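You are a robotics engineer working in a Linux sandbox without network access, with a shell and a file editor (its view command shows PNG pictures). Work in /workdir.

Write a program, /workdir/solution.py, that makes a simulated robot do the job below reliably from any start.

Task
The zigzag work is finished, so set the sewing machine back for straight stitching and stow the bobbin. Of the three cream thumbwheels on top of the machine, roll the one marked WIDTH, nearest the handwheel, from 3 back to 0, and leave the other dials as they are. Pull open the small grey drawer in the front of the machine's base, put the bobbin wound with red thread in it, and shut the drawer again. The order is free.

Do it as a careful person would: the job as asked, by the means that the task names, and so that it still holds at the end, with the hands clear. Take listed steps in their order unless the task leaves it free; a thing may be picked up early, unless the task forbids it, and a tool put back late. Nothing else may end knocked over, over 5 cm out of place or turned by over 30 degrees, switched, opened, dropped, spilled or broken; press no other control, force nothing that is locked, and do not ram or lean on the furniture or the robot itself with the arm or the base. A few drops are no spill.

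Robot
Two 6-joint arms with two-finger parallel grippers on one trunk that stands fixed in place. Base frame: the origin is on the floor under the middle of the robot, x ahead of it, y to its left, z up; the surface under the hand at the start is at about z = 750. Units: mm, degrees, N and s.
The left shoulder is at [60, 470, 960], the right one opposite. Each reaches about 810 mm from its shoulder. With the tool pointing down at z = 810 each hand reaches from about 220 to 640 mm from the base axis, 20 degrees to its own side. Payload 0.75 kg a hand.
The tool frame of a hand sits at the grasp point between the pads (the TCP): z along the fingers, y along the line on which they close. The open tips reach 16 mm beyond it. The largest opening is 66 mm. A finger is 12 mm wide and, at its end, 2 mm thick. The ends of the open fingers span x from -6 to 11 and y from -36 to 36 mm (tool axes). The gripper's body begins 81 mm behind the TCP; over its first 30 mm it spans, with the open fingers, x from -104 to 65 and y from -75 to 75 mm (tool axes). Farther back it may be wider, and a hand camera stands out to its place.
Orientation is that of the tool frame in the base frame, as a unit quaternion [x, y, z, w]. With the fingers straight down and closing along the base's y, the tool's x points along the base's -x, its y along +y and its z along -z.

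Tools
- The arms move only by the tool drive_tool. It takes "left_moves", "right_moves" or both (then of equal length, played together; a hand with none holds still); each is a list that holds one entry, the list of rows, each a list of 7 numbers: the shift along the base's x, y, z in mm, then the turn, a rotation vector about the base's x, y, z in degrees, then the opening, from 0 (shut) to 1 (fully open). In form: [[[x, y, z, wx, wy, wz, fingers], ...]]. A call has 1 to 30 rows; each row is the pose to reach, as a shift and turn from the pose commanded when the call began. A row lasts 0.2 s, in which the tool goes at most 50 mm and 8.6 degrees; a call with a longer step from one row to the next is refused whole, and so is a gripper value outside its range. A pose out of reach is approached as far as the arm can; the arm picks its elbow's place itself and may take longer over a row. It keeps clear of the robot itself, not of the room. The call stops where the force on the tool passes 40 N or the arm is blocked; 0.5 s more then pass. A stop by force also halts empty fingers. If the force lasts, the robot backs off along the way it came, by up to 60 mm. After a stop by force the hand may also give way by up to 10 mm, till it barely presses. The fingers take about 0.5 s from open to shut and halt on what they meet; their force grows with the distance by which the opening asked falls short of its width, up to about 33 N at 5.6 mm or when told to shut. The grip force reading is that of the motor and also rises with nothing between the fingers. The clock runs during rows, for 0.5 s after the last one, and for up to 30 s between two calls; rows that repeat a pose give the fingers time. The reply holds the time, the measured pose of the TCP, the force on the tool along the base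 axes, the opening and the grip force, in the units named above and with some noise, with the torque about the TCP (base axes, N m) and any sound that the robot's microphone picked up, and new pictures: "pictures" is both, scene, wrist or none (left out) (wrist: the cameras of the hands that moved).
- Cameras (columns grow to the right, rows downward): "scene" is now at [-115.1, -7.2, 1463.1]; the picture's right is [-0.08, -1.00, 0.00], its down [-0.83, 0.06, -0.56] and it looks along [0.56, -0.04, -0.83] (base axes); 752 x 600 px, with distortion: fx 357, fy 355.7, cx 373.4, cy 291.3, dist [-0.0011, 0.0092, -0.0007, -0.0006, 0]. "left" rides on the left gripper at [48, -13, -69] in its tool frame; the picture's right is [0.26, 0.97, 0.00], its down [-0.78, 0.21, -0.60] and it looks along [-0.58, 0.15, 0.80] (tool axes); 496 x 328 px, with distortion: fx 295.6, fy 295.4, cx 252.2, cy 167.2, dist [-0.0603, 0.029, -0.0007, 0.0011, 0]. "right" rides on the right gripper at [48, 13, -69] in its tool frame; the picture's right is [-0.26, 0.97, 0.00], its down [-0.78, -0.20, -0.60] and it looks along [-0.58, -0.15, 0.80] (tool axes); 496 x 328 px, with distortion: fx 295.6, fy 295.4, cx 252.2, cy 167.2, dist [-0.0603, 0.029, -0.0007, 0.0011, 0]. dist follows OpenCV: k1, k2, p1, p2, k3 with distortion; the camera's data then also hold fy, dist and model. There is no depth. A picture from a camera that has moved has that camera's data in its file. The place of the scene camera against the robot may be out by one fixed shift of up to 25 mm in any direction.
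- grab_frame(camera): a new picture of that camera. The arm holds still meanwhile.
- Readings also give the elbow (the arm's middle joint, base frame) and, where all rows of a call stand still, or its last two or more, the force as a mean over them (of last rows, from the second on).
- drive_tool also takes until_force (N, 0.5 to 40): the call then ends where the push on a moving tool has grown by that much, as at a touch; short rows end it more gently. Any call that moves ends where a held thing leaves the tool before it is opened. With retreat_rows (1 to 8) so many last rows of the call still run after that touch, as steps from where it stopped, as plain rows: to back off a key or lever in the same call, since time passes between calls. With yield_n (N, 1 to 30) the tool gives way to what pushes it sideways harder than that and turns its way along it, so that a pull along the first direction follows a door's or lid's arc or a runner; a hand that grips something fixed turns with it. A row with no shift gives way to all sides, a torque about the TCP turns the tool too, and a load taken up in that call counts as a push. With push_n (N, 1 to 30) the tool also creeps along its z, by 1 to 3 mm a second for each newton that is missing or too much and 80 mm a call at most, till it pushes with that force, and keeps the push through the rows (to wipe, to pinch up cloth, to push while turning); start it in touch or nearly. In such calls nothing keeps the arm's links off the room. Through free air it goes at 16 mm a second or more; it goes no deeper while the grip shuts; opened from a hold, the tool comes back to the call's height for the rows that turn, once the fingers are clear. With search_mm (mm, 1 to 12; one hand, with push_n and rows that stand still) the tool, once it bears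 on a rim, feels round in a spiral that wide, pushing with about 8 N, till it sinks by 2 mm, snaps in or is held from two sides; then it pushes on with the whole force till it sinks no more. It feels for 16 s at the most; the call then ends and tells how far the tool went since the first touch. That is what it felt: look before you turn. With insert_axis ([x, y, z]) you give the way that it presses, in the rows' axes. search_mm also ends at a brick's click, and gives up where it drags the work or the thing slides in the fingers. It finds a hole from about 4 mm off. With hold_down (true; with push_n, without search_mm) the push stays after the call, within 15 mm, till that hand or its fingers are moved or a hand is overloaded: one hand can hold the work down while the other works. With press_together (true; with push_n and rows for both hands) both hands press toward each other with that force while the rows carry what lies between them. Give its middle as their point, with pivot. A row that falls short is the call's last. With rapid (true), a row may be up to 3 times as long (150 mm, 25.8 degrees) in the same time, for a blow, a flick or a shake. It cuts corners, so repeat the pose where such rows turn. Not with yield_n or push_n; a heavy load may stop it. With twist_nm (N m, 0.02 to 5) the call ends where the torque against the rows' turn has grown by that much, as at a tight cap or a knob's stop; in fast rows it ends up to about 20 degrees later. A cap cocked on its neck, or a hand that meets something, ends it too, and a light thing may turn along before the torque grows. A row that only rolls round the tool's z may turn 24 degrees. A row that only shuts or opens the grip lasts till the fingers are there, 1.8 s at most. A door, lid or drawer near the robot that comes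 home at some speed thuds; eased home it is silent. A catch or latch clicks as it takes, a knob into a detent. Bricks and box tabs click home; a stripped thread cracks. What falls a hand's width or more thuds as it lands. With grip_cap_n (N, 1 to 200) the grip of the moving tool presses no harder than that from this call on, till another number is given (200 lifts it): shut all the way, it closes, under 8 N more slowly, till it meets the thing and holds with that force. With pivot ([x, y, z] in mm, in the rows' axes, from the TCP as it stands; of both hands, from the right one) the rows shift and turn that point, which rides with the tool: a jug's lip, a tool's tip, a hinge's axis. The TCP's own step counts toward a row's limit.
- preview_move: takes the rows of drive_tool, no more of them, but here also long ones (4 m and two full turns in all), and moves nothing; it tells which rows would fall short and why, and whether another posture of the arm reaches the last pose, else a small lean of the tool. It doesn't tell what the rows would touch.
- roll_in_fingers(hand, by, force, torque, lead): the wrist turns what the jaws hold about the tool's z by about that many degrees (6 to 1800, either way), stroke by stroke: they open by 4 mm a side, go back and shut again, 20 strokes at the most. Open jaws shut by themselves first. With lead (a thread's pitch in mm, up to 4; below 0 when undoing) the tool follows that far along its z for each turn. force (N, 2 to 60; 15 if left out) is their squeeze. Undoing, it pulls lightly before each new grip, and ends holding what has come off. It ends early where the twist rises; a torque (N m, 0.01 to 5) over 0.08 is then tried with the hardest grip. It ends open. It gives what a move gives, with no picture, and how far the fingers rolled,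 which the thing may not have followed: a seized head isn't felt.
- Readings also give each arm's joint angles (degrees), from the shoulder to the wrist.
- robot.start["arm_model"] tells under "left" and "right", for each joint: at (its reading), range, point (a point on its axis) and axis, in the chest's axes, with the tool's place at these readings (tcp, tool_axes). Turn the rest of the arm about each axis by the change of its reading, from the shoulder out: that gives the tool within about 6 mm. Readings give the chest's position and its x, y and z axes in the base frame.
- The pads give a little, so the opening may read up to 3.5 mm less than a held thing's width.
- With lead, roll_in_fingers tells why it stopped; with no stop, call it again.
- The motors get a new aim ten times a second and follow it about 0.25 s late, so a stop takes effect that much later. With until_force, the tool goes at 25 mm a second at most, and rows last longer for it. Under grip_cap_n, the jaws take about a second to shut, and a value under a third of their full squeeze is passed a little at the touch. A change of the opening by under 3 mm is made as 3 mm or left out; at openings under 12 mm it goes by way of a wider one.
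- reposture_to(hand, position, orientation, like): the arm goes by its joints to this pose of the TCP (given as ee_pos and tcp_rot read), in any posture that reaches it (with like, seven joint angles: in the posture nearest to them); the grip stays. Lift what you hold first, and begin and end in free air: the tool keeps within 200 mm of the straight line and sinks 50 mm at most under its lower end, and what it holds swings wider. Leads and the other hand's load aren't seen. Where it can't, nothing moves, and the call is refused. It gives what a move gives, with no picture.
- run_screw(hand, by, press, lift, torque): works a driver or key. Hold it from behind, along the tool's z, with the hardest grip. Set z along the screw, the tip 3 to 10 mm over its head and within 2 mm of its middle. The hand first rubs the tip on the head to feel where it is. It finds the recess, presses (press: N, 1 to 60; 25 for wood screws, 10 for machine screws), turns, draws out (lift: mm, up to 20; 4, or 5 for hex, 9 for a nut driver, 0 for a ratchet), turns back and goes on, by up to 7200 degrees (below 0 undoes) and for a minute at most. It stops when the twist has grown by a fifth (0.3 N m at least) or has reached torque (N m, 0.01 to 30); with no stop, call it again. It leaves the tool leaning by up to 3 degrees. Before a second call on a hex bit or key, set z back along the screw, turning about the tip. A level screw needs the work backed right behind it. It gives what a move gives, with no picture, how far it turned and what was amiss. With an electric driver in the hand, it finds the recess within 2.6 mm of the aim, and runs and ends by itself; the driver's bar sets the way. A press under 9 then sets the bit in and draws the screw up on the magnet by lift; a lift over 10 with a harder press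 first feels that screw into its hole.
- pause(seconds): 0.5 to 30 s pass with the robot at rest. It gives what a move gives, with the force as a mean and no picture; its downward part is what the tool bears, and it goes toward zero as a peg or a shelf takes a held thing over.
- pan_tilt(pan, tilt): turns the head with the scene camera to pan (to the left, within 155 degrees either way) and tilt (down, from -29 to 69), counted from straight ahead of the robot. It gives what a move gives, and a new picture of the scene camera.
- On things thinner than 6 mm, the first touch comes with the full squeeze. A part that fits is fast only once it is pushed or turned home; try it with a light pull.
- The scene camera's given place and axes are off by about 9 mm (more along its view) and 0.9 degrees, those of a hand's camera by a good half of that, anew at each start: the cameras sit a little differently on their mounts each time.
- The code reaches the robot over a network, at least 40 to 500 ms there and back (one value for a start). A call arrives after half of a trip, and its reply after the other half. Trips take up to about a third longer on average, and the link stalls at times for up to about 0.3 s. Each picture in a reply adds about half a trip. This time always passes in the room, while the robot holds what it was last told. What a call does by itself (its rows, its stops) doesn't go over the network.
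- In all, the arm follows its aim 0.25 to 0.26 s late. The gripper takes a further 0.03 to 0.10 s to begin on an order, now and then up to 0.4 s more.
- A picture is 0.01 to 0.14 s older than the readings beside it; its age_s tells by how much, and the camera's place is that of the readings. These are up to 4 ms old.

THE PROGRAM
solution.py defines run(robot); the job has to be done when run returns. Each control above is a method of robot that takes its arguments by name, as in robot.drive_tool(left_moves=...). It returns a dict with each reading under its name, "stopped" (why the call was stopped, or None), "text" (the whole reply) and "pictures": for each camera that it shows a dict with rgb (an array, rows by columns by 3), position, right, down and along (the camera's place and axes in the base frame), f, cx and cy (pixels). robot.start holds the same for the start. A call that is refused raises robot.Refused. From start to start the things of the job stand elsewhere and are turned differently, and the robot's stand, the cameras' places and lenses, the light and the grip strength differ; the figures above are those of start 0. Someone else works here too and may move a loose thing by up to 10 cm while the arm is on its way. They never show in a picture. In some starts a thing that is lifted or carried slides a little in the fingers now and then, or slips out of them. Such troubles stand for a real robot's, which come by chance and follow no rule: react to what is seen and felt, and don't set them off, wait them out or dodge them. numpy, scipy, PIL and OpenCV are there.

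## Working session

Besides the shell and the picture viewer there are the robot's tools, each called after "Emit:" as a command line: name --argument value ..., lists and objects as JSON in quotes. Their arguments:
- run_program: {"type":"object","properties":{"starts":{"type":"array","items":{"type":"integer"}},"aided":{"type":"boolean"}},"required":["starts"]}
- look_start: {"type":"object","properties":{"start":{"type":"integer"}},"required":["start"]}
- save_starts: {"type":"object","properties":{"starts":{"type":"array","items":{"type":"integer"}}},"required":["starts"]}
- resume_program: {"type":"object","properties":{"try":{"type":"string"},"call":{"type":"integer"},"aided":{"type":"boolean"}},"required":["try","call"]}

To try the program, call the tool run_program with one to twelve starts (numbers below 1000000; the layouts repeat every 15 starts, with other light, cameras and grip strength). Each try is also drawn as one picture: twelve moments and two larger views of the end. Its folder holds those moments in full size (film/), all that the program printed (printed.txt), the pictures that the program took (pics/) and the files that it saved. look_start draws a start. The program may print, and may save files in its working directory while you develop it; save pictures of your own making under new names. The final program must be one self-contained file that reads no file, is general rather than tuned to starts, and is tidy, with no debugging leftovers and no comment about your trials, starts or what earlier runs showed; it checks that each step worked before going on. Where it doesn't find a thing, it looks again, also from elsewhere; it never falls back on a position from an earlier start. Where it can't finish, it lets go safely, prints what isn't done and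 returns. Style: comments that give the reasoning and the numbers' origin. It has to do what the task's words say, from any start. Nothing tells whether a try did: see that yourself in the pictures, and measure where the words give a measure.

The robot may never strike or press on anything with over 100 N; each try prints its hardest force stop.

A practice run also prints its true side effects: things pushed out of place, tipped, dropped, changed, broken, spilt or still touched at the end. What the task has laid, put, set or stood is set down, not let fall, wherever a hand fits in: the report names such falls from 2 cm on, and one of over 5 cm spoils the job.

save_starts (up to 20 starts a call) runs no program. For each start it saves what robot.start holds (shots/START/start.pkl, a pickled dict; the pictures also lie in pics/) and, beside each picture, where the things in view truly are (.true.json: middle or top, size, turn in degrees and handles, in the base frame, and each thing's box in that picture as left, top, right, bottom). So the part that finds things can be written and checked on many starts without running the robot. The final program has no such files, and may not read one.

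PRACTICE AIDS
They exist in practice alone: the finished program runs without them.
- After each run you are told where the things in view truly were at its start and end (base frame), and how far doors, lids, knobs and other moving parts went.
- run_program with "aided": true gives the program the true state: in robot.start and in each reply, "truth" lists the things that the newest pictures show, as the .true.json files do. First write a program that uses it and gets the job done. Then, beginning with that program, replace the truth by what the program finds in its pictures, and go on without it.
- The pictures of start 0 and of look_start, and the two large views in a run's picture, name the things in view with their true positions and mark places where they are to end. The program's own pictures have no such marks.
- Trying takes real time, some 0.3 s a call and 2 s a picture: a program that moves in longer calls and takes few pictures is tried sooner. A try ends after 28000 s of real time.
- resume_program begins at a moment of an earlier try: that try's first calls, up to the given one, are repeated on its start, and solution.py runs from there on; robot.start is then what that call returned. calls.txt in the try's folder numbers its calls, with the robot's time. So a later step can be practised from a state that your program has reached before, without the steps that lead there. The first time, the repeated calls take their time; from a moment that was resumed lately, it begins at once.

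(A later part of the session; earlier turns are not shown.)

View /workdir/v/m0.png

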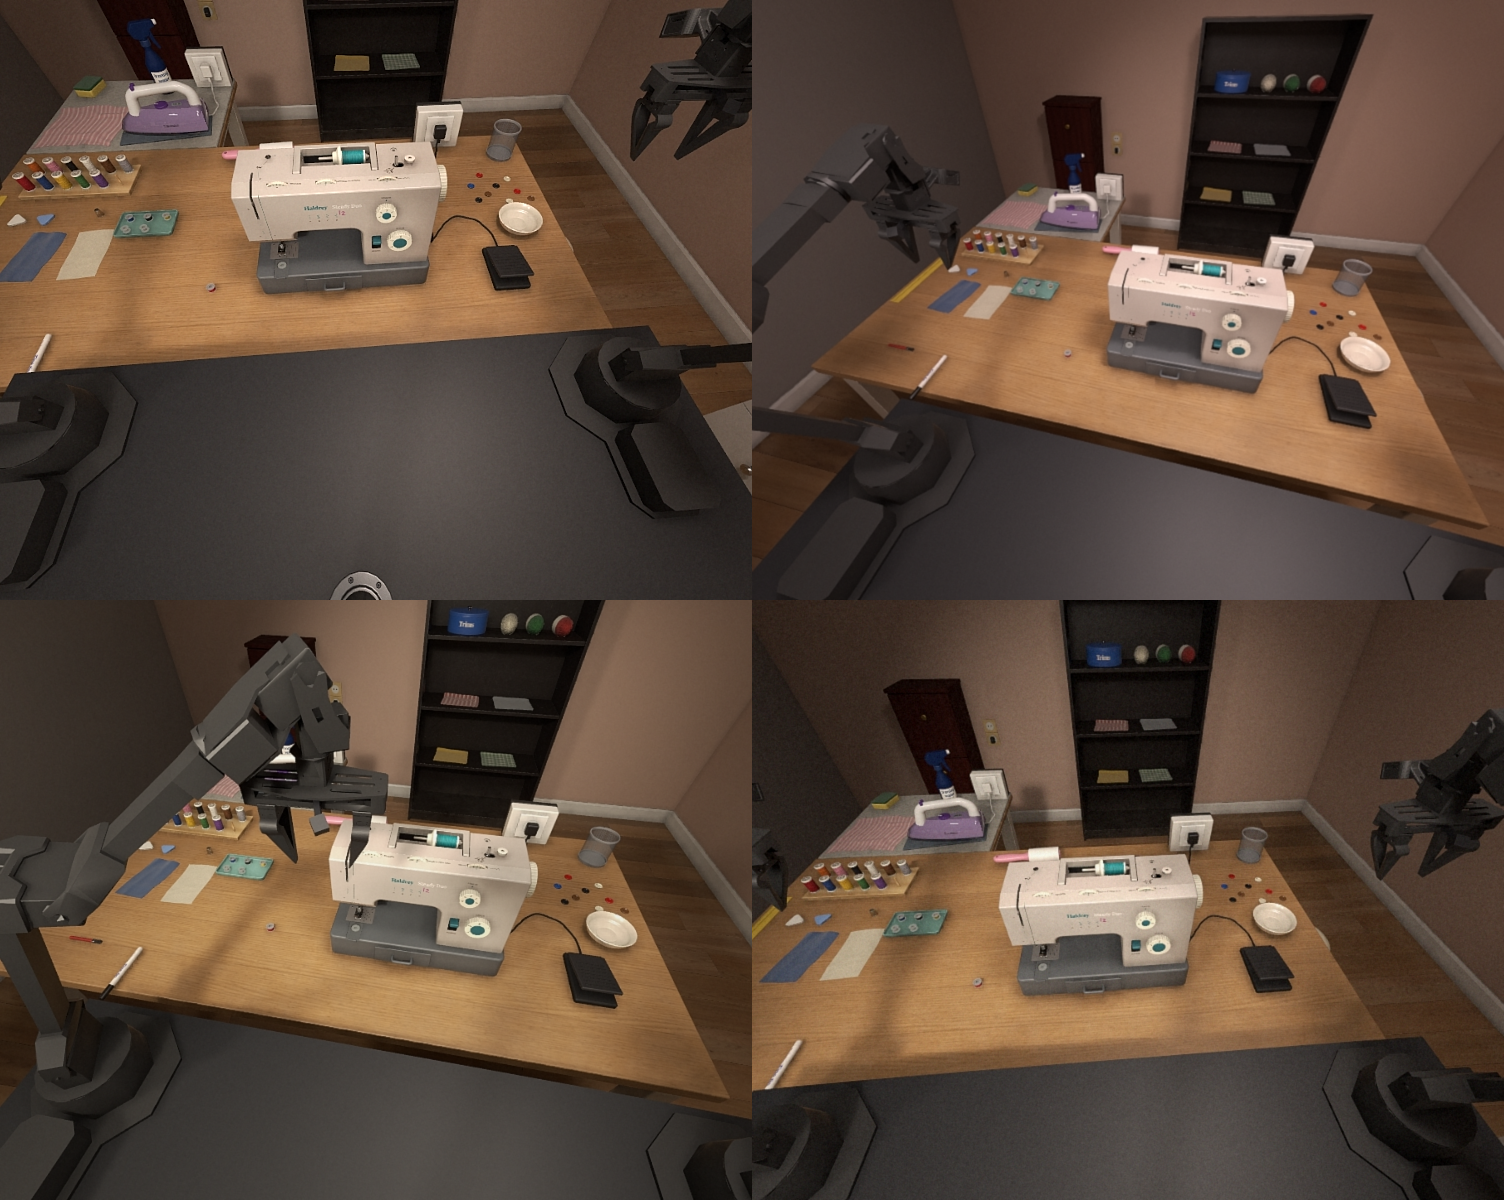

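View /workdir/v/m1.png

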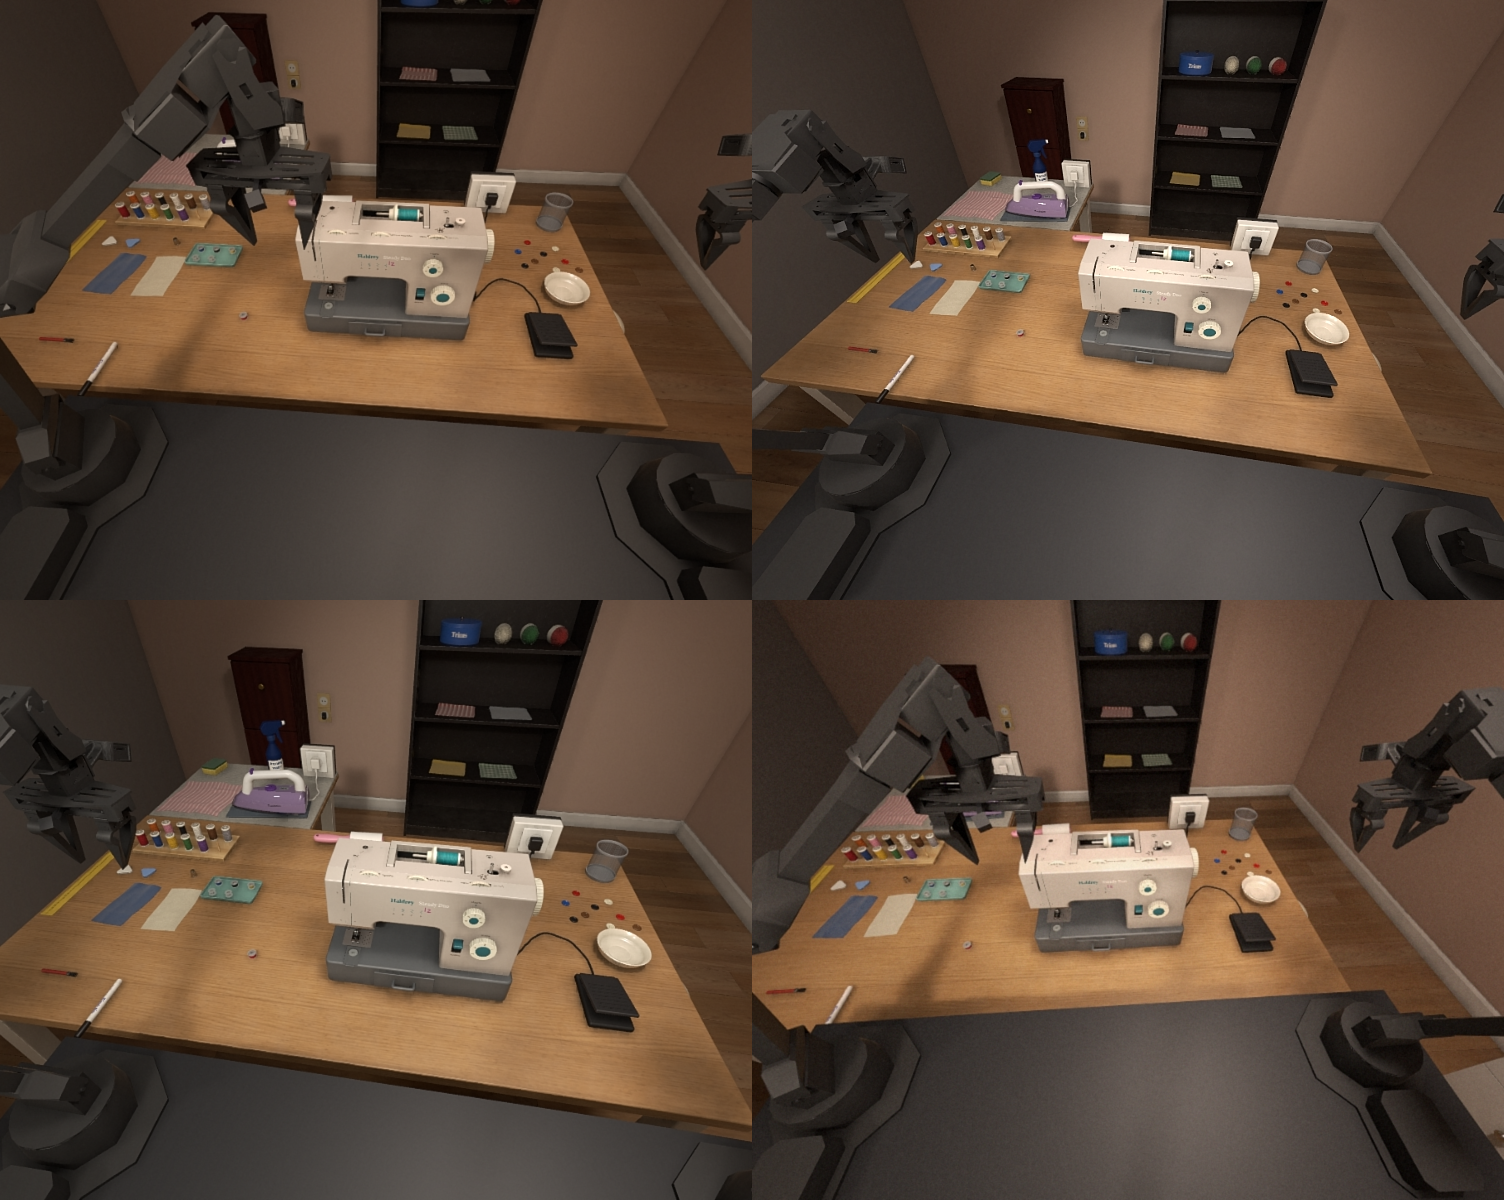

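View /workdir/v/m2.png

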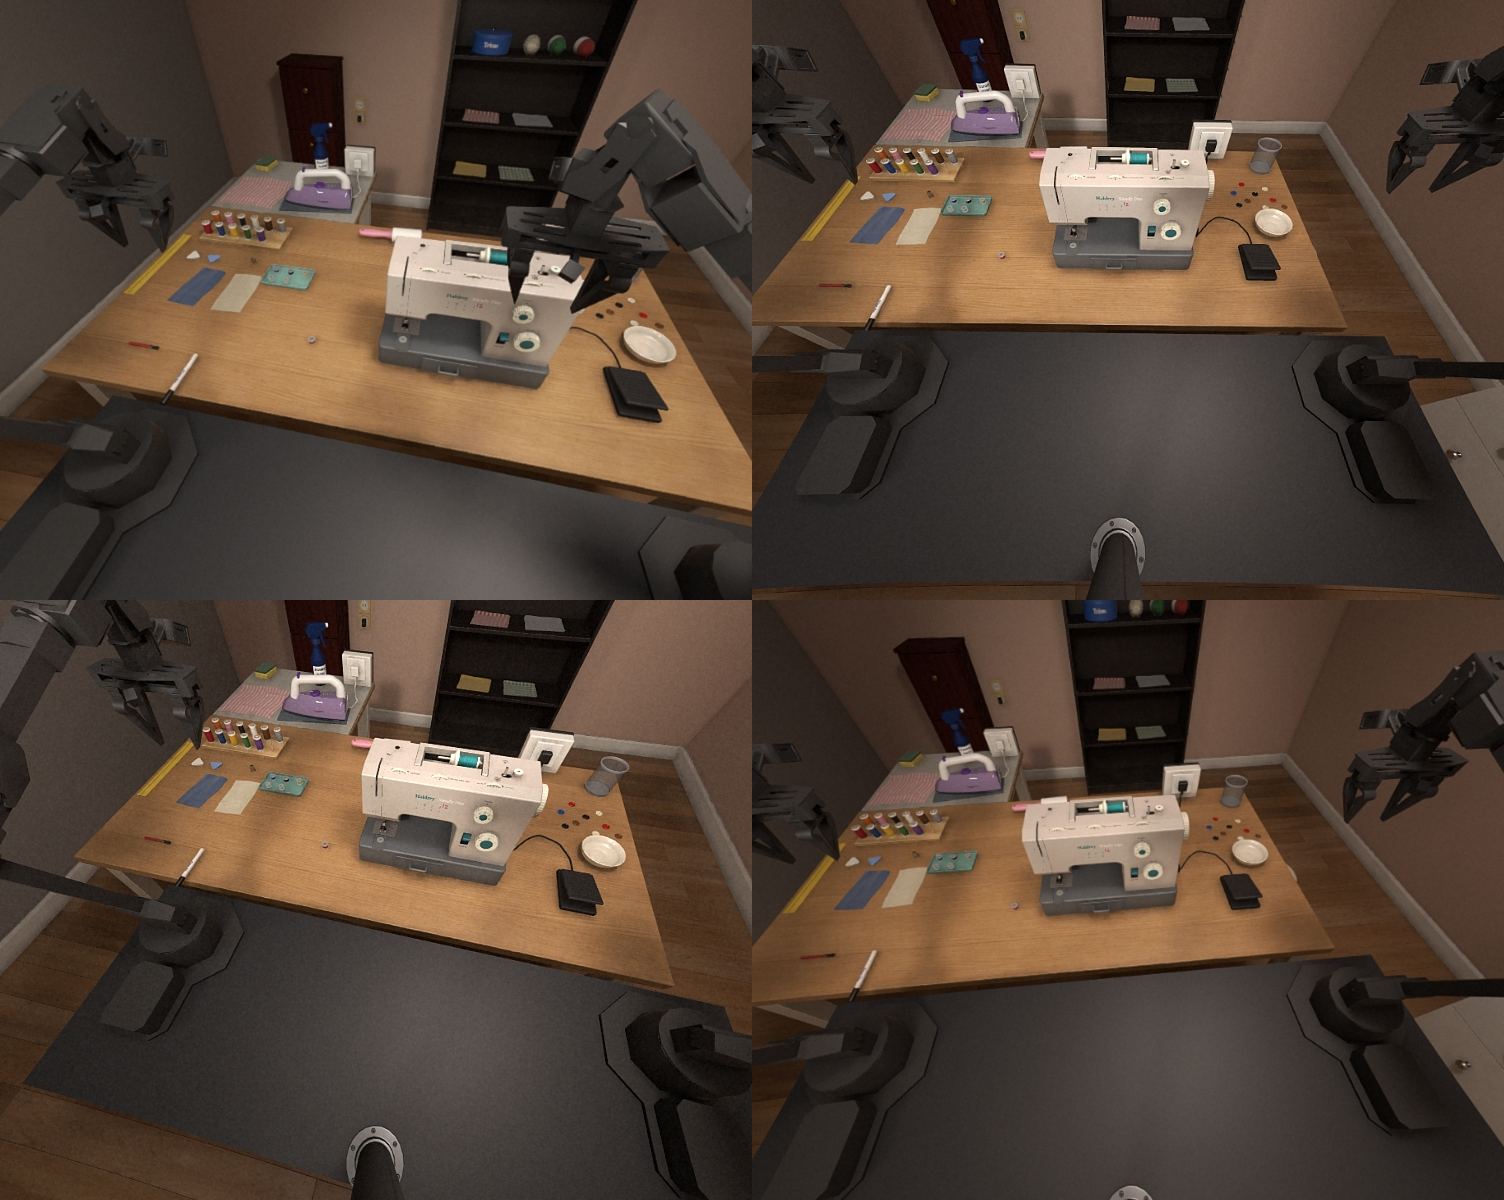

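View /workdir/v/m3.png

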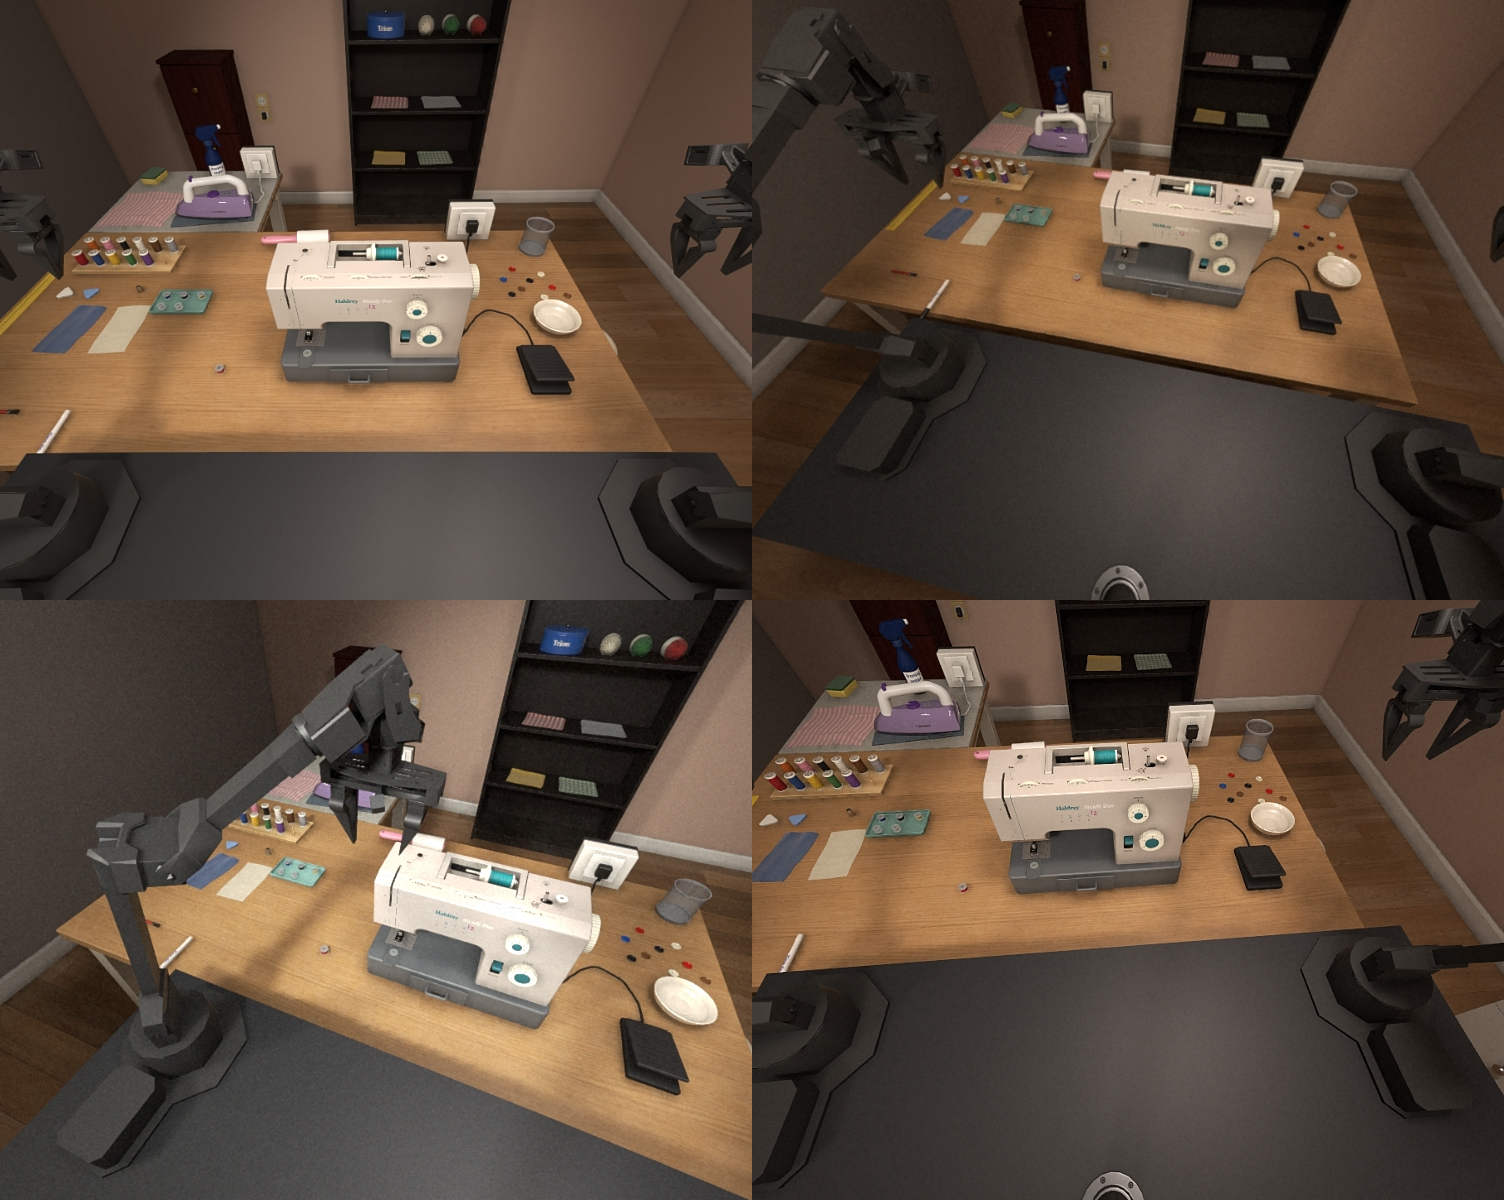

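```bash
cd /workdir; python3 -c "
import json,cv2,numpy as np,pickle
a=cv2.imread('shots/12/pics/000_scene.png')[220:400,250:500]
a=cv2.resize(a,None,fx=4,fy=4,interpolation=cv2.INTER_CUBIC)
b=np.hstack([cv2.imread('shots/7/pics/000_left.png'),cv2.imread('shots/8/pics/000_right.png')])
cv2.imwrite('v/a.png',np.vstack([a[:,:992],b]))
seen=set()
for s in [7,8,14,2,0]:
  for c in ['scene','left','right']:
    t=json.load(open(f'shots/{s}/pics/000_{c}.true.json'))['things']
    for x in t:
        if s==7 or x['name'] not in seen:
            if x['name'] not in seen: print(s,{k:v for k,v in x.items() if k!='box'})
            seen.add(x['name'])
"
```

```text
7 {'name': 'stitch width dial', 'centre': [409.0, -93.0, 1020.0], 'handles': [[409.0, -103.0, 1044.0]], 'moves': 'turns', 'axis': [1.0, 0.0, 0.0], 'pivot': [411.0, -93.0, 1019.0], 'now': 43.8, 'shut_open': [0.0, 88.0]}
7 {'name': 'accessory drawer', 'centre': [416.0, 25.0, 778.0], 'handles': [[348.0, 25.0, 789.0]], 'moves': 'slides', 'axis': [-1.0, 0.0, 0.0], 'now': 0.0, 'shut_open': [0.0, 95.0]}
7 {'name': 'bobbin', 'centre': [405.0, 396.0, 756.0], 'size': [20.0, 20.0, 12.0], 'yaw': 180.0, 'tilt': 0, 'foot_top_z': [750.0, 762.0]}
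7 {'name': 'thread take-up lever', 'centre': [391.0, 151.0, 1022.0], 'moves': 'slides', 'axis': [0.0, 0.0, -1.0], 'now': 0.0, 'shut_open': [0.0, 34.0]}
7 {'name': 'thread tension dial', 'centre': [408.0, 105.0, 1020.0], 'handles': [[408.0, 111.0, 1045.0]], 'moves': 'turns', 'axis': [1.0, 0.0, 0.0], 'pivot': [411.0, 105.0, 1019.0], 'now': 41.1, 'shut_open': [0.0, 110.0]}
7 {'name': 'needle position dial', 'centre': [408.0, 18.0, 1020.0], 'handles': [[408.0, 18.0, 1046.0]], 'moves': 'turns', 'axis': [1.0, 0.0, 0.0], 'pivot': [411.0, 18.0, 1019.0], 'now': 24.0, 'shut_open': [0.0, 48.0]}
7 {'name': 'spool cap', 'centre': [478.0, -2.0, 1042.0], 'size': [43.0, 43.0, 13.0], 'yaw': -91.0, 'tilt': 90, 'foot_top_z': [1020.0, 1063.0]}
7 {'name': 'carrying handle', 'centre': [491.0, 8.0, 1040.0], 'handles': [[509.0, 41.0, 1042.0]], 'moves': 'turns', 'axis': [0.0, -1.0, 0.0], 'pivot': [438.0, -1.0, 1039.0], 'now': -0.0, 'shut_open': [0.0, 90.0]}
7 {'name': 'spool pin', 'centre': [478.0, -23.0, 1042.0], 'handles': [[478.0, 23.0, 1042.0]], 'moves': 'turns', 'axis': [1.0, 0.0, 0.0], 'pivot': [478.0, -62.0, 1042.0], 'now': -0.0, 'shut_open': [0.0, 80.0]}
7 {'name': 'thread spool', 'centre': [478.0, -34.0, 1041.0], 'size': [26.0, 26.0, 48.0], 'yaw': -180.0, 'tilt': 90, 'foot_top_z': [1028.0, 1054.0]}
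7 {'name': 'stitch length dial', 'centre': [381.0, -90.0, 984.0], 'handles': [[380.0, -90.0, 984.0]], 'moves': 'turns', 'axis': [1.0, 0.0, 0.0], 'pivot': [388.0, -90.0, 984.0], 'now': 100.0, 'shut_open': [0.0, 200.0]}
7 {'name': 'handwheel', 'centre': [454.0, -203.0, 987.0], 'handles': [[454.0, -204.0, 987.0]], 'moves': 'turns', 'axis': [0.0, -1.0, 0.0], 'pivot': [454.0, -201.0, 987.0], 'now': -0.0, 'shut_open': [0.0, 360.0]}
7 {'name': 'winder spindle', 'centre': [444.0, -112.0, 1054.0], 'moves': 'turns', 'axis': [0.0, 0.0, 1.0], 'pivot': [444.0, -112.0, 1045.0], 'now': 0.0, 'shut_open': [0.0, 360.0]}
7 {'name': 'reverse lever', 'centre': [382.0, -73.0, 910.0], 'moves': 'slides', 'axis': [0.0, 0.0, -1.0], 'now': -0.0, 'shut_open': [0.0, 20.0]}
7 {'name': 'sewing pedal', 'centre': [399.0, -400.0, 787.0], 'moves': 'turns', 'axis': [0.0, -1.0, 0.0], 'pivot': [456.0, -400.0, 771.0], 'now': -0.0, 'shut_open': [0.0, 12.0]}
7 {'name': 'sewing machine', 'centre': [450.0, 0.0, 902.0], 'size': [394.0, 164.0, 305.0], 'yaw': -90.0, 'tilt': 0, 'foot_top_z': [750.0, 1055.0]}
8 {'name': 'stitch selector dial', 'centre': [431.0, -221.0, 904.0], 'handles': [[430.0, -221.0, 904.0]], 'moves': 'turns', 'axis': [1.0, 0.0, 0.0], 'pivot': [438.0, -221.0, 904.0], 'now': 60.0, 'shut_open': [0.0, 180.0]}
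8 {'name': 'felt pen', 'centre': [289.0, 550.0, 756.0], 'size': [11.0, 11.0, 122.0], 'yaw': -90.0, 'tilt': 90, 'foot_top_z': [749.0, 763.0]}
14 {'name': 'presser foot', 'centre': [450.0, 191.0, 855.0], 'moves': 'slides', 'axis': [0.0, 0.0, 1.0], 'now': 8.0, 'shut_open': [0.0, 9.0]}
0 {'name': 'foot control', 'centre': [400.0, -400.0, 763.0], 'size': [88.0, 130.0, 26.0], 'yaw': -90.0, 'tilt': 0, 'foot_top_z': [750.0, 776.0]}
0 {'name': 'power switch', 'centre': [435.0, -196.0, 855.0], 'moves': 'slides', 'axis': [0.0, 0.0, 1.0], 'now': -0.0, 'shut_open': [0.0, 9.0]}
```

View /workdir/v/a.png

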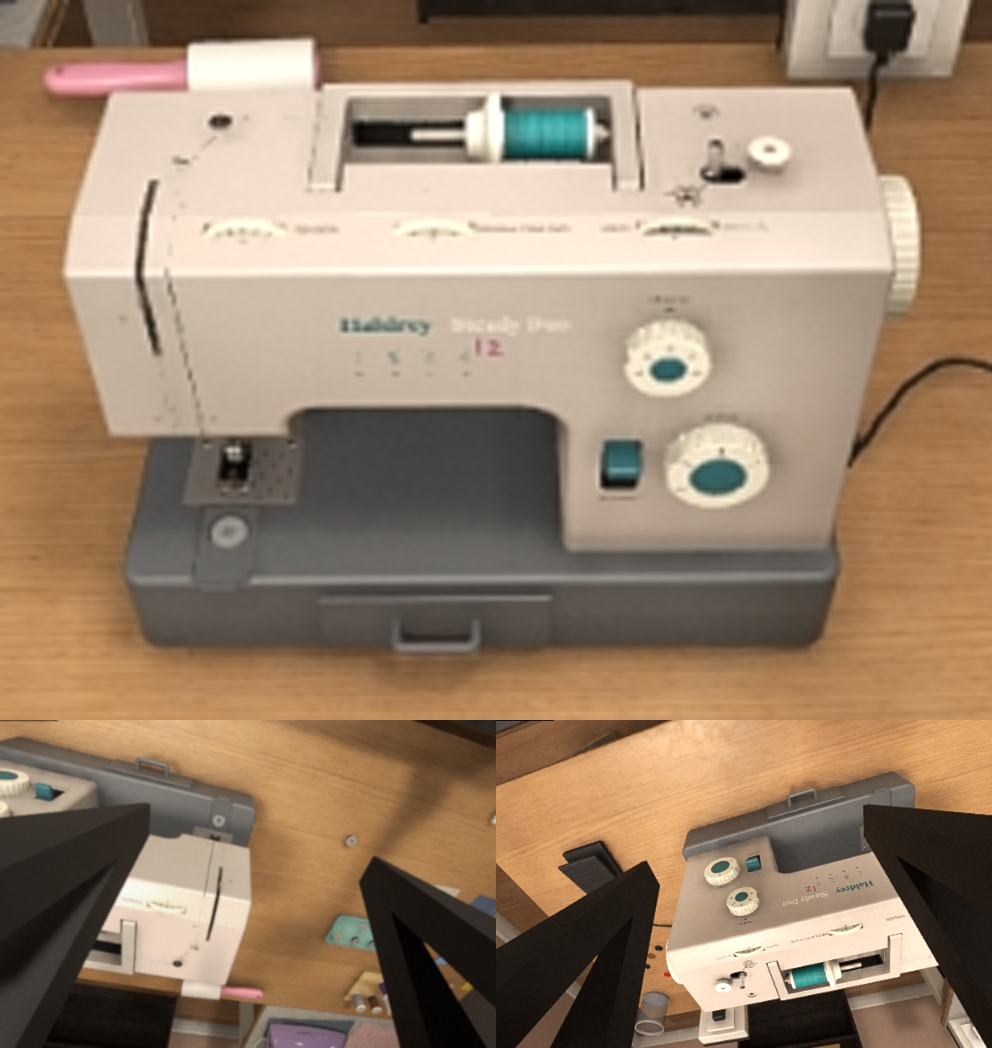

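```bash
mkdir -p /workdir/dev && cd /workdir/dev && cat > base.py <<'EOF'
import pickle, math
import numpy as np, cv2
from scipy.spatial.transform import Rotation as Rot

DOWN = np.diag([-1.0, 1.0, -1.0])
def rot(axis, deg):
    return Rot.from_euler(axis, deg, degrees=True).as_matrix()
def att(yaw=0, tilt=0, roll=0):
    return rot('z', yaw) @ rot('y', -tilt) @ DOWN @ rot('z', roll)
def rotvec(R):
    return Rot.from_matrix(R).as_rotvec(degrees=True)
def from_rotvec(v):
    return Rot.from_rotvec(v, degrees=True).as_matrix()

class Log:
    """wraps the robot and keeps each reply"""
    def __init__(s, robot):
        s.r = robot; s.start = robot.start; s.Refused = robot.Refused; s.items = [('start', {}, robot.start)]
    def __getattr__(s, name):
        f = getattr(s.r, name)
        def g(**kw):
            out = f(**kw); s.items.append((name, kw, out)); return out
        return g
    def save(s):
        pickle.dump(s.items, open('log.pkl', 'wb'))

class Arm:
    def __init__(s, robot, side):
        s.robot, s.side = robot, side
        s.take(robot.start); s.grip = min(1.0, robot.start[side + '_opening'] / 66)
    def take(s, r):
        s.r = r
        s.p = np.array(r[s.side + '_ee_pos'], float)
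        s.R = Rot.from_quat(r[s.side + '_tcp_rot']).as_matrix()
        s.F = np.array(r[s.side + '_wrist_force'], float)
    def drive(s, rows, **kw):
        r = s.robot.drive_tool(**{s.side + '_moves': [[[float(x) for x in row] for row in rows]]}, **kw)
        s.take(r); s.grip = rows[-1][6]
        return r
    def move(s, d, w=(0, 0, 0), grip=None, step=30., turn=7., hold=0, **kw):
        d = np.array(d, float); w = np.array(w, float)
        g = s.grip if grip is None else grip
        n = max(1, math.ceil(np.linalg.norm(d) / step), math.ceil(np.linalg.norm(w) / turn))
        rows = [[*(d * k / n), *(w * k / n), g] for k in range(1, n + 1)]
        return s.drive(rows + [rows[-1]] * hold, **kw)
    def goto(s, p, R, **kw):
        return s.move(np.array(p) - s.p, rotvec(R @ s.R.T), **kw)
    def show(s, tag=''):
        r = s.r
        print(tag, s.side, 't', r['t'], 'p', s.p.round(1), 'F', s.F, 'open', r[s.side + '_opening'], 'ff', r[s.side + '_finger_force'], 'q', r[s.side + '_joint angles'], r['stopped'])
EOF
cat > kin.py <<'EOF'
from base import *
from scipy.optimize import least_squares
AM = pickle.load(open('/workdir/shots/0/start.pkl','rb'))['arm_model']
def fk(side,q,full=False):
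    m=AM[side]; R=np.eye(3); t=np.zeros(3); pts=[]
    for i in range(7):
        p=np.array(m['point'][i]); pts.append(R@p+t+[0,0,960])
        if i==2: continue
        Ri=from_rotvec(np.array(m['axis'][i])*(q[i]-m['at'][i]))
        t=R@(p-Ri@p)+t; R=R@Ri
    P=R@np.array(m['tcp'])+t+[0,0,960]; RR=R@np.array(m['tool_axes']).T
    return (P,RR,pts) if full else (P,RR)
def ik(side,p,R,q0=None):
    m=AM[side]; idx=[0,1,3,4,5,6]
    lo=np.array([m['range'][i][0] for i in idx]); hi=np.array([m['range'][i][1] for i in idx])
    q=np.array(m['at'] if q0 is None else q0,float)
    def f(x):
        q[idx]=x; P,RR=fk(side,q); return np.r_[P-p,3*rotvec(RR@R.T)]
    r=least_squares(f,np.clip(q[idx],lo+1e-3,hi-1e-3),bounds=(lo,hi)); q[idx]=r.x
    return q.copy(),np.linalg.norm(r.fun)
if __name__=='__main__':
    np.set_printoptions(precision=0,suppress=True,linewidth=200)
    for w in [(409,-93),(459,-93),(459,-193),(409,-43),(459,-43),(509,-43)]:
        for yaw,tilt in [(0,20),(0,35),(0,50),(20,35),(45,30)]:
            R=att(yaw,tilt); p=np.array([*w,1046])-16*R[:,2]
            print('wheel',w,yaw,tilt,*ik('right',p,R))
    for side,sg in (('left',1),):
      for h in [(348,25),(253,25),(398,-75),(303,-75),(348,75)]:
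        for yaw,tilt,roll in [(0,45,0),(0,20,0),(0,30,90),(0,30,-90),(-60,40,0),(-90,40,0)]:
            R=att(yaw*sg,tilt,roll); p=np.array([*h,789])
            print('drawer',side,h,yaw,tilt,roll,*ik(side,p,R))
EOF
python3 kin.py
```

```text
wheel (409, -93) 0 20 [ 54.  22.   0.  61. -16.  85.  54.] 3.522632663937286e-13
wheel (409, -93) 0 35 [ 59.  16.   0.  76. -31.  71.  65.] 3.5488295144069613e-13
wheel (409, -93) 0 50 [ 64.  13.   0.  88. -50.  63.  81.] 1.5010353366918154e-13
wheel (409, -93) 20 35 [ 55.  10.   0.  85. -23.  58.  43.] 3.045675374410355e-13
wheel (409, -93) 45 30 [48.  9.  0. 84. -2. 57.  3.] 4.064796359271203e-13
wheel (459, -93) 0 20 [ 49.  31.   0.  48. -15.  88.  48.] 1.812050498153295e-13
wheel (459, -93) 0 35 [ 54.  22.   0.  67. -29.  71.  58.] 4.3452482017721004e-12
wheel (459, -93) 0 50 [ 58.  17.   0.  81. -48.  60.  75.] 4.807702039655999e-13
wheel (459, -93) 20 35 [ 50.  16.   0.  76. -20.  58.  36.] 3.107578377111017e-13
wheel (459, -93) 45 30 [43. 16.  0. 73.  1. 60. -2.] 6.609029408438952e-13
wheel (459, -193) 0 20 [ 40.  13.   0.  75. -13.  77.  42.] 3.109409485292837e-13
wheel (459, -193) 0 35 [ 45.   6.   0.  89. -28.  61.  54.] 4.313798147433184e-12
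wheel (459, -193) 0 50 [ 50.   2.   0. 102. -49.  51.  74.] 9.922506672689831e-13
wheel (459, -193) 20 35 [ 40.   2.   0.  95. -14.  51.  26.] 1.1679694320947354e-13
wheel (459, -193) 45 30 [ 32.   4.   0.  90.   8.  57. -16.] 7.445520273181621e-13
wheel (409, -43) 0 20 [ 57.  34.   0.  42. -17.  93.  55.] 3.3192787113248647e-13
wheel (409, -43) 0 35 [ 62.  26.   0.  61. -31.  77.  65.] 3.088967867728793e-13
wheel (409, -43) 0 50 [ 67.  22.   0.  74. -49.  68.  79.] 3.7931302653014444e-13
wheel (409, -43) 20 35 [ 59.  18.   0.  73. -24.  63.  45.] 4.896760366150476e-13
wheel (409, -43) 45 30 [52. 17.  0. 72. -4. 61.  8.] 4.905667913406655e-14
wheel (459, -43) 0 20 [ 53.  50.   0.  11. -16. 105.  47.] 2.4636748901470553
wheel (459, -43) 0 35 [ 57.  32.   0.  50. -29.  79.  58.] 4.607463971977064e-13
wheel (459, -43) 0 50 [ 61.  27.   0.  67. -47.  66.  73.] 4.251966317255607e-13
wheel (459, -43) 20 35 [ 54.  24.   0.  63. -21.  64.  38.] 2.9336619817145205e-13
wheel (459, -43) 45 30 [47. 24.  0. 61. -1. 65.  3.] 1.2274876147333795e-13
wheel (509, -43) 0 20 [ 49.  52.   0.  11. -15.  98.  43.] 20.945027589954208
wheel (509, -43) 0 35 [ 53.  43.   0.  30. -27.  84.  50.] 2.8201755781329724e-13
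wheel (509, -43) 0 50 [ 56.  33.   0.  56. -44.  66.  66.] 1.8244236192211001e-13
wheel (509, -43) 20 35 [ 49.  33.   0.  49. -18.  68.  31.] 4.911218584784724e-13
wheel (509, -43) 45 30 [43. 34.  0. 45.  1. 71. -2.] 4.093911439083528e-13
drawer left (348, 25) 0 45 0 [ 72.  44.   0.  90. -62.  50. 115.] 2.354005850641935e-11
drawer left (348, 25) 0 20 0 [ 64.  42.   0.  81. -24.  50.  78.] 3.6106096088266963e-13
drawer left (348, 25) 0 30 90 [ 67.  42.   0.  85. -39.  47.   3.] 4.792189502984599e-13
drawer left (348, 25) 0 30 -90 [ 66.  42.   0.  83. -34.  48. 175.] 12.031603753174947
drawer left (348, 25) -60 40 0 [  56.   34.    0.  108.  121.    3. -124.] 1.8818706234576764e-12
drawer left (348, 25) -90 40 0 [  48.   37.    0.  101.   70.   27. -102.] 4.66672957443322e-13
drawer left (253, 25) 0 45 0 [ 83.  41.   0.  96. -59.  55. 124.] 6.004714897856611e-13
drawer left (253, 25) 0 20 0 [ 74.  37.   0.  92. -26.  49.  91.] 2.968782907534277e-13
drawer left (253, 25) 0 30 90 [ 78.  38.   0.  94. -40.  49.  15.] 2.5819012020980306e-12
drawer left (253, 25) 0 30 -90 [ 74.  38.   0.  90. -27.  51. 175.] 33.69171339979583
drawer left (253, 25) -60 40 0 [ 69.  29.   0. 119.  39.  -9. -32.] 3.4064537237861887e-13
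drawer left (253, 25) -90 40 0 [  59.   30.    0.  116.   94.   20. -119.] 2.37096713010241e-13
drawer left (398, -75) 0 45 0 [ 70.  65.   0.  45. -49.  62.  91.] 6.967382909590928e-13
drawer left (398, -75) 0 20 0 [ 64.  70.   0.  26. -18.  75.  67.] 4.861754492955687
drawer left (398, -75) 0 30 90 [ 66.  68.   0.  33. -29.  69. -15.] 2.3712066006201094e-13
drawer left (398, -75) 0 30 -90 [ 66.  68.   0.  33. -29.  69. 165.] 4.298056058607263e-12
drawer left (398, -75) -60 40 0 [58. 49.  0. 75.  5. 16. -7.] 2.222568700909683e-12
drawer left (398, -75) -90 40 0 [ 51.  53.   0.  66.  44.  36. -70.] 3.0768232748658963e-13
drawer left (303, -75) 0 45 0 [ 79.  58.   0.  58. -51.  64. 103.] 3.535600565937736e-13
drawer left (303, -75) 0 20 0 [ 72.  58.   0.  49. -21.  67.  79.] 2.8857408429796506e-13
drawer left (303, -75) 0 30 90 [ 75.  57.   0.  54. -33.  64.  -1.] 1.5852962796859606e-13
drawer left (303, -75) 0 30 -90 [ 75.  58.   0.  52. -31.  66. 175.] 7.061153982388675
drawer left (303, -75) -60 40 0 [ 68.  42.   0.  90. -30.  10.  35.] 2.8337255984538223e-13
drawer left (303, -75) -90 40 0 [ 60.  44.   0.  86.  54.  24. -76.] 3.4427607937875826e-12
drawer left (348, 75) 0 45 0 [ 70.  38.   0. 103. -68.  45. 123.] 1.218326548167843e-13
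drawer left (348, 75) 0 20 0 [ 61.  35.   0.  95. -26.  43.  79.] 1.8279158843960733e-13
drawer left (348, 75) 0 30 90 [ 65.  35.   0.  99. -44.  41.   7.] 1.76724063506708e-13
drawer left (348, 75) 0 30 -90 [ 63.  35.   0.  96. -35.  42. 175.] 16.40147360195363
drawer left (348, 75) -60 40 0 [ 52.  29.   0. 118. -39.  -8.  32.] 5.808540882461468e-12
drawer left (348, 75) -90 40 0 [  43.   32.    0.  110.   76.   29. -114.] 5.461158647806901e-13
```

```bash
cd /workdir/dev && cat > e1.py <<'EOF'
def run(robot):
    robot = Log(robot)
    try:
        L, Rr = Arm(robot, 'left'), Arm(robot, 'right')
        print(robot.start['truth'])
        W = np.array([409, -93, 1046.])
        def tipto(a, tip, R, **kw):
            a.goto(np.array(tip) - 16 * R[:, 2], R, **kw); a.show(str(np.round(np.array(tip) - 16 * R[:, 2])))
        R = att(0, 35)
        tipto(Rr, W + [-90, 0, 90], R, grip=1, pictures='both')
        tipto(Rr, W + [-40, 0, 45], R, grip=1, pictures='wrist')
        tipto(Rr, W + [-10, 0, 30], R, grip=1, pictures='wrist')
        tipto(Rr, W + [-10, 0, 30], R, grip=0, hold=4, pictures='both')
        tipto(Rr, W + [-20, 0, 40], att(0, 20), grip=0, pictures='wrist')
        tipto(Rr, W + [-20, 0, 30], att(0, 50), grip=0, pictures='wrist')
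        tipto(Rr, W + [10, 0, 30], att(0, 50), grip=1, hold=3, pictures='wrist')
        tipto(Rr, [300, -470, 1140], att(0, 0), grip=1)
        H = np.array([348, 25, 789.])
        tipto(L, [340, 322, 900], att(0, 20), grip=1, pictures='both')
        tipto(L, [390, 322, 800], att(0, 20), grip=1, pictures='wrist')
        tipto(L, [280, 250, 950], att(0, 30), grip=1)
        tipto(L, [280, 25, 920], att(0, 35), grip=1, pictures='both')
        tipto(L, [300, 25, 840], att(0, 40), grip=1, pictures='both')
        tipto(L, [325, 25, 805], att(0, 45), grip=1, pictures='both')
        print(L.r['text'])
        tipto(L, [280, 25, 920], att(0, 35), grip=1)
    finally:
        robot.save()
EOF
cat base.py e1.py > ../solution.py
```

```text
(no output)
```

Emit:
run_program --starts '[0]' --aided true

```text
start 0: the program ran to its end; ended at 34 s after 15 calls; force stops 0; side effects: none; picture: runs/002_start0/film.png
truly, at the start (base frame, mm): stitch width dial middle [409.0, -93.0, 1020.0], turned to 43.8 degrees (shut 0.0, open 88.0); accessory drawer middle [416.0, 25.0, 778.0], slid to 0.0 (shut 0.0, open 95.0); bobbin middle [399.0, 322.0, 756.0], turned 144.0 degrees; handwheel middle [454.0, -203.0, 987.0], turned to -0.0 degrees (shut 0.0, open 360.0); sewing pedal middle [399.0, -400.0, 787.0], turned to -0.0 degrees (shut 0.0, open 12.0); winder spindle middle [444.0, -112.0, 1054.0], turned to 0.0 degrees (shut 0.0, open 360.0); thread tension dial middle [408.0, 105.0, 1020.0], turned to 41.1 degrees (shut 0.0, open 110.0); foot control middle [400.0, -400.0, 763.0], turned -90.0 degrees; stitch length dial middle [381.0, -90.0, 984.0], turned to 100.0 degrees (shut 0.0, open 200.0); power switch middle [435.0, -196.0, 855.0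], slid to -0.0 (shut 0.0, open 9.0); stitch selector dial middle [381.0, -121.0, 904.0], turned to 60.0 degrees (shut 0.0, open 180.0); felt pen middle [239.0, 650.0, 756.0], turned -90.0 degrees
truly, at the end (base frame, mm): stitch width dial middle [409.0, -93.0, 1020.0], turned to 43.8 degrees (shut 0.0, open 88.0); accessory drawer middle [416.0, 25.0, 778.0], slid to 0.0 (shut 0.0, open 95.0); reverse lever middle [382.0, -73.0, 910.0], slid to -0.0 (shut 0.0, open 20.0); needle position dial middle [408.0, 18.0, 1020.0], turned to 24.0 degrees (shut 0.0, open 48.0); stitch length dial middle [381.0, -90.0, 984.0], turned to 100.0 degrees (shut 0.0, open 200.0); stitch selector dial middle [381.0, -121.0, 904.0], turned to 60.0 degrees (shut 0.0, open 180.0); bobbin cover middle [390.0, 141.0, 822.0], slid to 0.0 (shut 0.0, open 32.0); sewing machine middle [450.0, 0.0, 902.0], turned -90.0 degrees; thread tension dial middle [408.0, 105.0, 1020.0], turned to 41.1 degrees (shut 0.0, open 110.0); bobbin middle [404.0, 141.0, 814.0], turned -90.0 degrees; needle bar middle [438.0, 139.0, 884.0], slid to 0.3 (shut 0.0, open 26.0); needle bar guide middle [438.0, 139.0, 881.0], slid to 1.8 (shut -4.0, open 4.0); presser foot middle [450.0, 141.0, 855.0], slid to 8.0 (shut 0.0, open 9.0); feed dog middle [443.0, 141.0, 822.0], slid to -0.0 (shut -3.0, open 3.0); presser foot lever middle [500.0, 88.0, 911.0], turned to 70.0 degrees (shut 0.0, open 70.0); spool cap middle [478.0, -2.0, 1042.0], turned -91.0 degrees
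truly, parts that move: stitch width dial turns from 0 (shut) to 88 (open) degrees: 43.8 at the start, 43.8 to 43.8 on the way, 43.8 at the end; accessory drawer slides from 0 (shut) to 95 (open) mm: 0 at the start, 0 to 0 on the way, 0 at the end; handwheel turns from 0 (shut) to 360 (open) degrees: -0 at the start, -0 to -0 on the way, -0 at the end; sewing pedal turns from 0 (shut) to 12 (open) degrees: -0 at the start, -0 to -0 on the way, -0 at the end; winder spindle turns from 0 (shut) to 360 (open) degrees: 0 at the start, 0 to 0 on the way, 0 at the end; thread tension dial turns from 0 (shut) to 110 (open) degrees: 41.1 at the start, 41.1 to 41.1 on the way, 41.1 at the end; stitch length dial turns from 0 (shut) to 200 (open) degrees: 100 at the start, 100 to 100 on the way, 100 at the end; power switch slides from 0 (shut) to 9 (open) mm: -0 at the start, -0 to -0 on the way, -0 at the end
 72.3, -30.9, 76.0, 63.5] None
[ 390.  -93. 1089.] right t 8.5 p [ 390.1  -93.1 1083.8] F [-4.2 -5.8  0.8] open 0.0 ff 25.3 q [60.1, 15.2, 0.0, 72.0, -30.4, 76.3, 62.7] None
[ 384.  -93. 1101.] right t 10.2 p [ 384.1  -92.4 1100.7] F [-11.7 -16.  -11.1] open 0.0 ff 24.9 q [56.1, 21.4, 0.0, 55.1, -17.0, 92.0, 53.8] None
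[ 377.  -93. 1086.] right t 12.2 p [ 380.   -90.  1072.9] F [ 7.5 17.1  2.8] open 0.0 ff 25.2 q [65.9, 12.0, 0.0, 84.8, -47.7, 68.2, 77.6] None
[ 407.  -93. 1086.] right t 14.2 p [ 401.6  -93.9 1089.1] F [-2.7 -4.2 -3.9] open 65.9 ff 0.0 q [63.4, 12.0, 0.0, 82.7, -48.5, 66.4, 76.1] None
[ 300. -470. 1156.] right t 18.0 p [ 302.7 -472.9 1171.8] F [ -8.6   0.4 -10.6] open 65.9 ff 0.0 q [-1.6, -19.0, 0.0, 87.8, 1.1, 110.0, 0.1] None
[335. 322. 915.] left t 20.8 p [335.2 321.8 919.2] F [ 2.1 -2.   7.7] open 65.9 ff 0.1 q [35.7, -11.4, 0.0, 133.5, -17.3, 42.4, 47.0] None
[385. 322. 815.] left t 22.8 p [378.8 324.2 812.5] F [-9.7  4.1  5. ] open 65.9 ff 0.1 q [30.5, 11.0, 0.0, 132.9, -28.9, 22.0, 55.8] None
[272. 250. 964.] left t 25.2 p [274.4 251.6 952.3] F [ 0.6  1.4 -9.6] open 65.9 ff 0.1 q [62.2, -14.2, 0.0, 131.9, -33.3, 53.4, 80.2] None
[271.  25. 933.] left t 27.8 p [272.   25.  940.1] F [-2.6 17.5 -2.6] open 65.9 ff 0.2 q [77.8, 23.3, 0.0, 88.2, -38.8, 64.9, 93.6] None
[290.  25. 852.] left t 29.6 p [288.4  21.3 855.4] F [-0.2 -4.3  4.8] open 65.9 ff 0.0 q [77.4, 32.9, 0.0, 92.0, -48.9, 56.2, 106.4] None
[314.  25. 816.] left t 31.2 p [313.4  25.2 816.2] F [ 0.2 -2.8  4.7] open 65.9 ff 0.0 q [75.9, 38.9, 0.0, 92.7, -58.9, 53.4, 114.9] None
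t: 31.2
left_ee_pos: [313.4, 25.2, 816.2]
left_tcp_rot: [0.001, 0.924, 0.001, 0.384]
left_wrist_force: [0.2, -2.8, 4.7]
left_torque: [0.26, -0.11, 0.33]
left_opening: 65.9
left_finger_force: 0.0
left_joint angles: [75.9, 38.9, 0.0, 92.7, -58.9, 53.4, 114.9]
left_elbow: [117.1, 242.3, 1156.1]
right_ee_pos: [303.0, -473.9, 1173.1]
right_tcp_rot: [0.012, 1.0, 0.01, 0.011]
right_wrist_force: [-4.6, 0.6, -2.7]
right_torque: [-0.08, -0.2, -0.04]
right_opening: 65.9
right_finger_force: 0.0
right_joint angles: [-1.9, -18.8, 0.0, 87.5, 1.2, 110.2, -0.1]
right_elbow: [19.9, -468.9, 1263.1]
left joints allow a turn about the tool's z of: [130.0, -60.0]
chest position: [-0.1, -0.1, 959.9]
chest axes: [[1.0, 0.0, 0.0], [0.0, 1.0, 0.0], [0.0, 0.0, 1.0]]
head pan, tilt: [-4.5, 56.0]
[271.  25. 933.] left t 33.4 p [271.9  27.8 911.5] F [ 0.4  2.5 -8.2] open 65.9 ff 0.1 q [77.6, 26.5, 0.0, 88.4, -38.5, 64.6, 93.5] None
```

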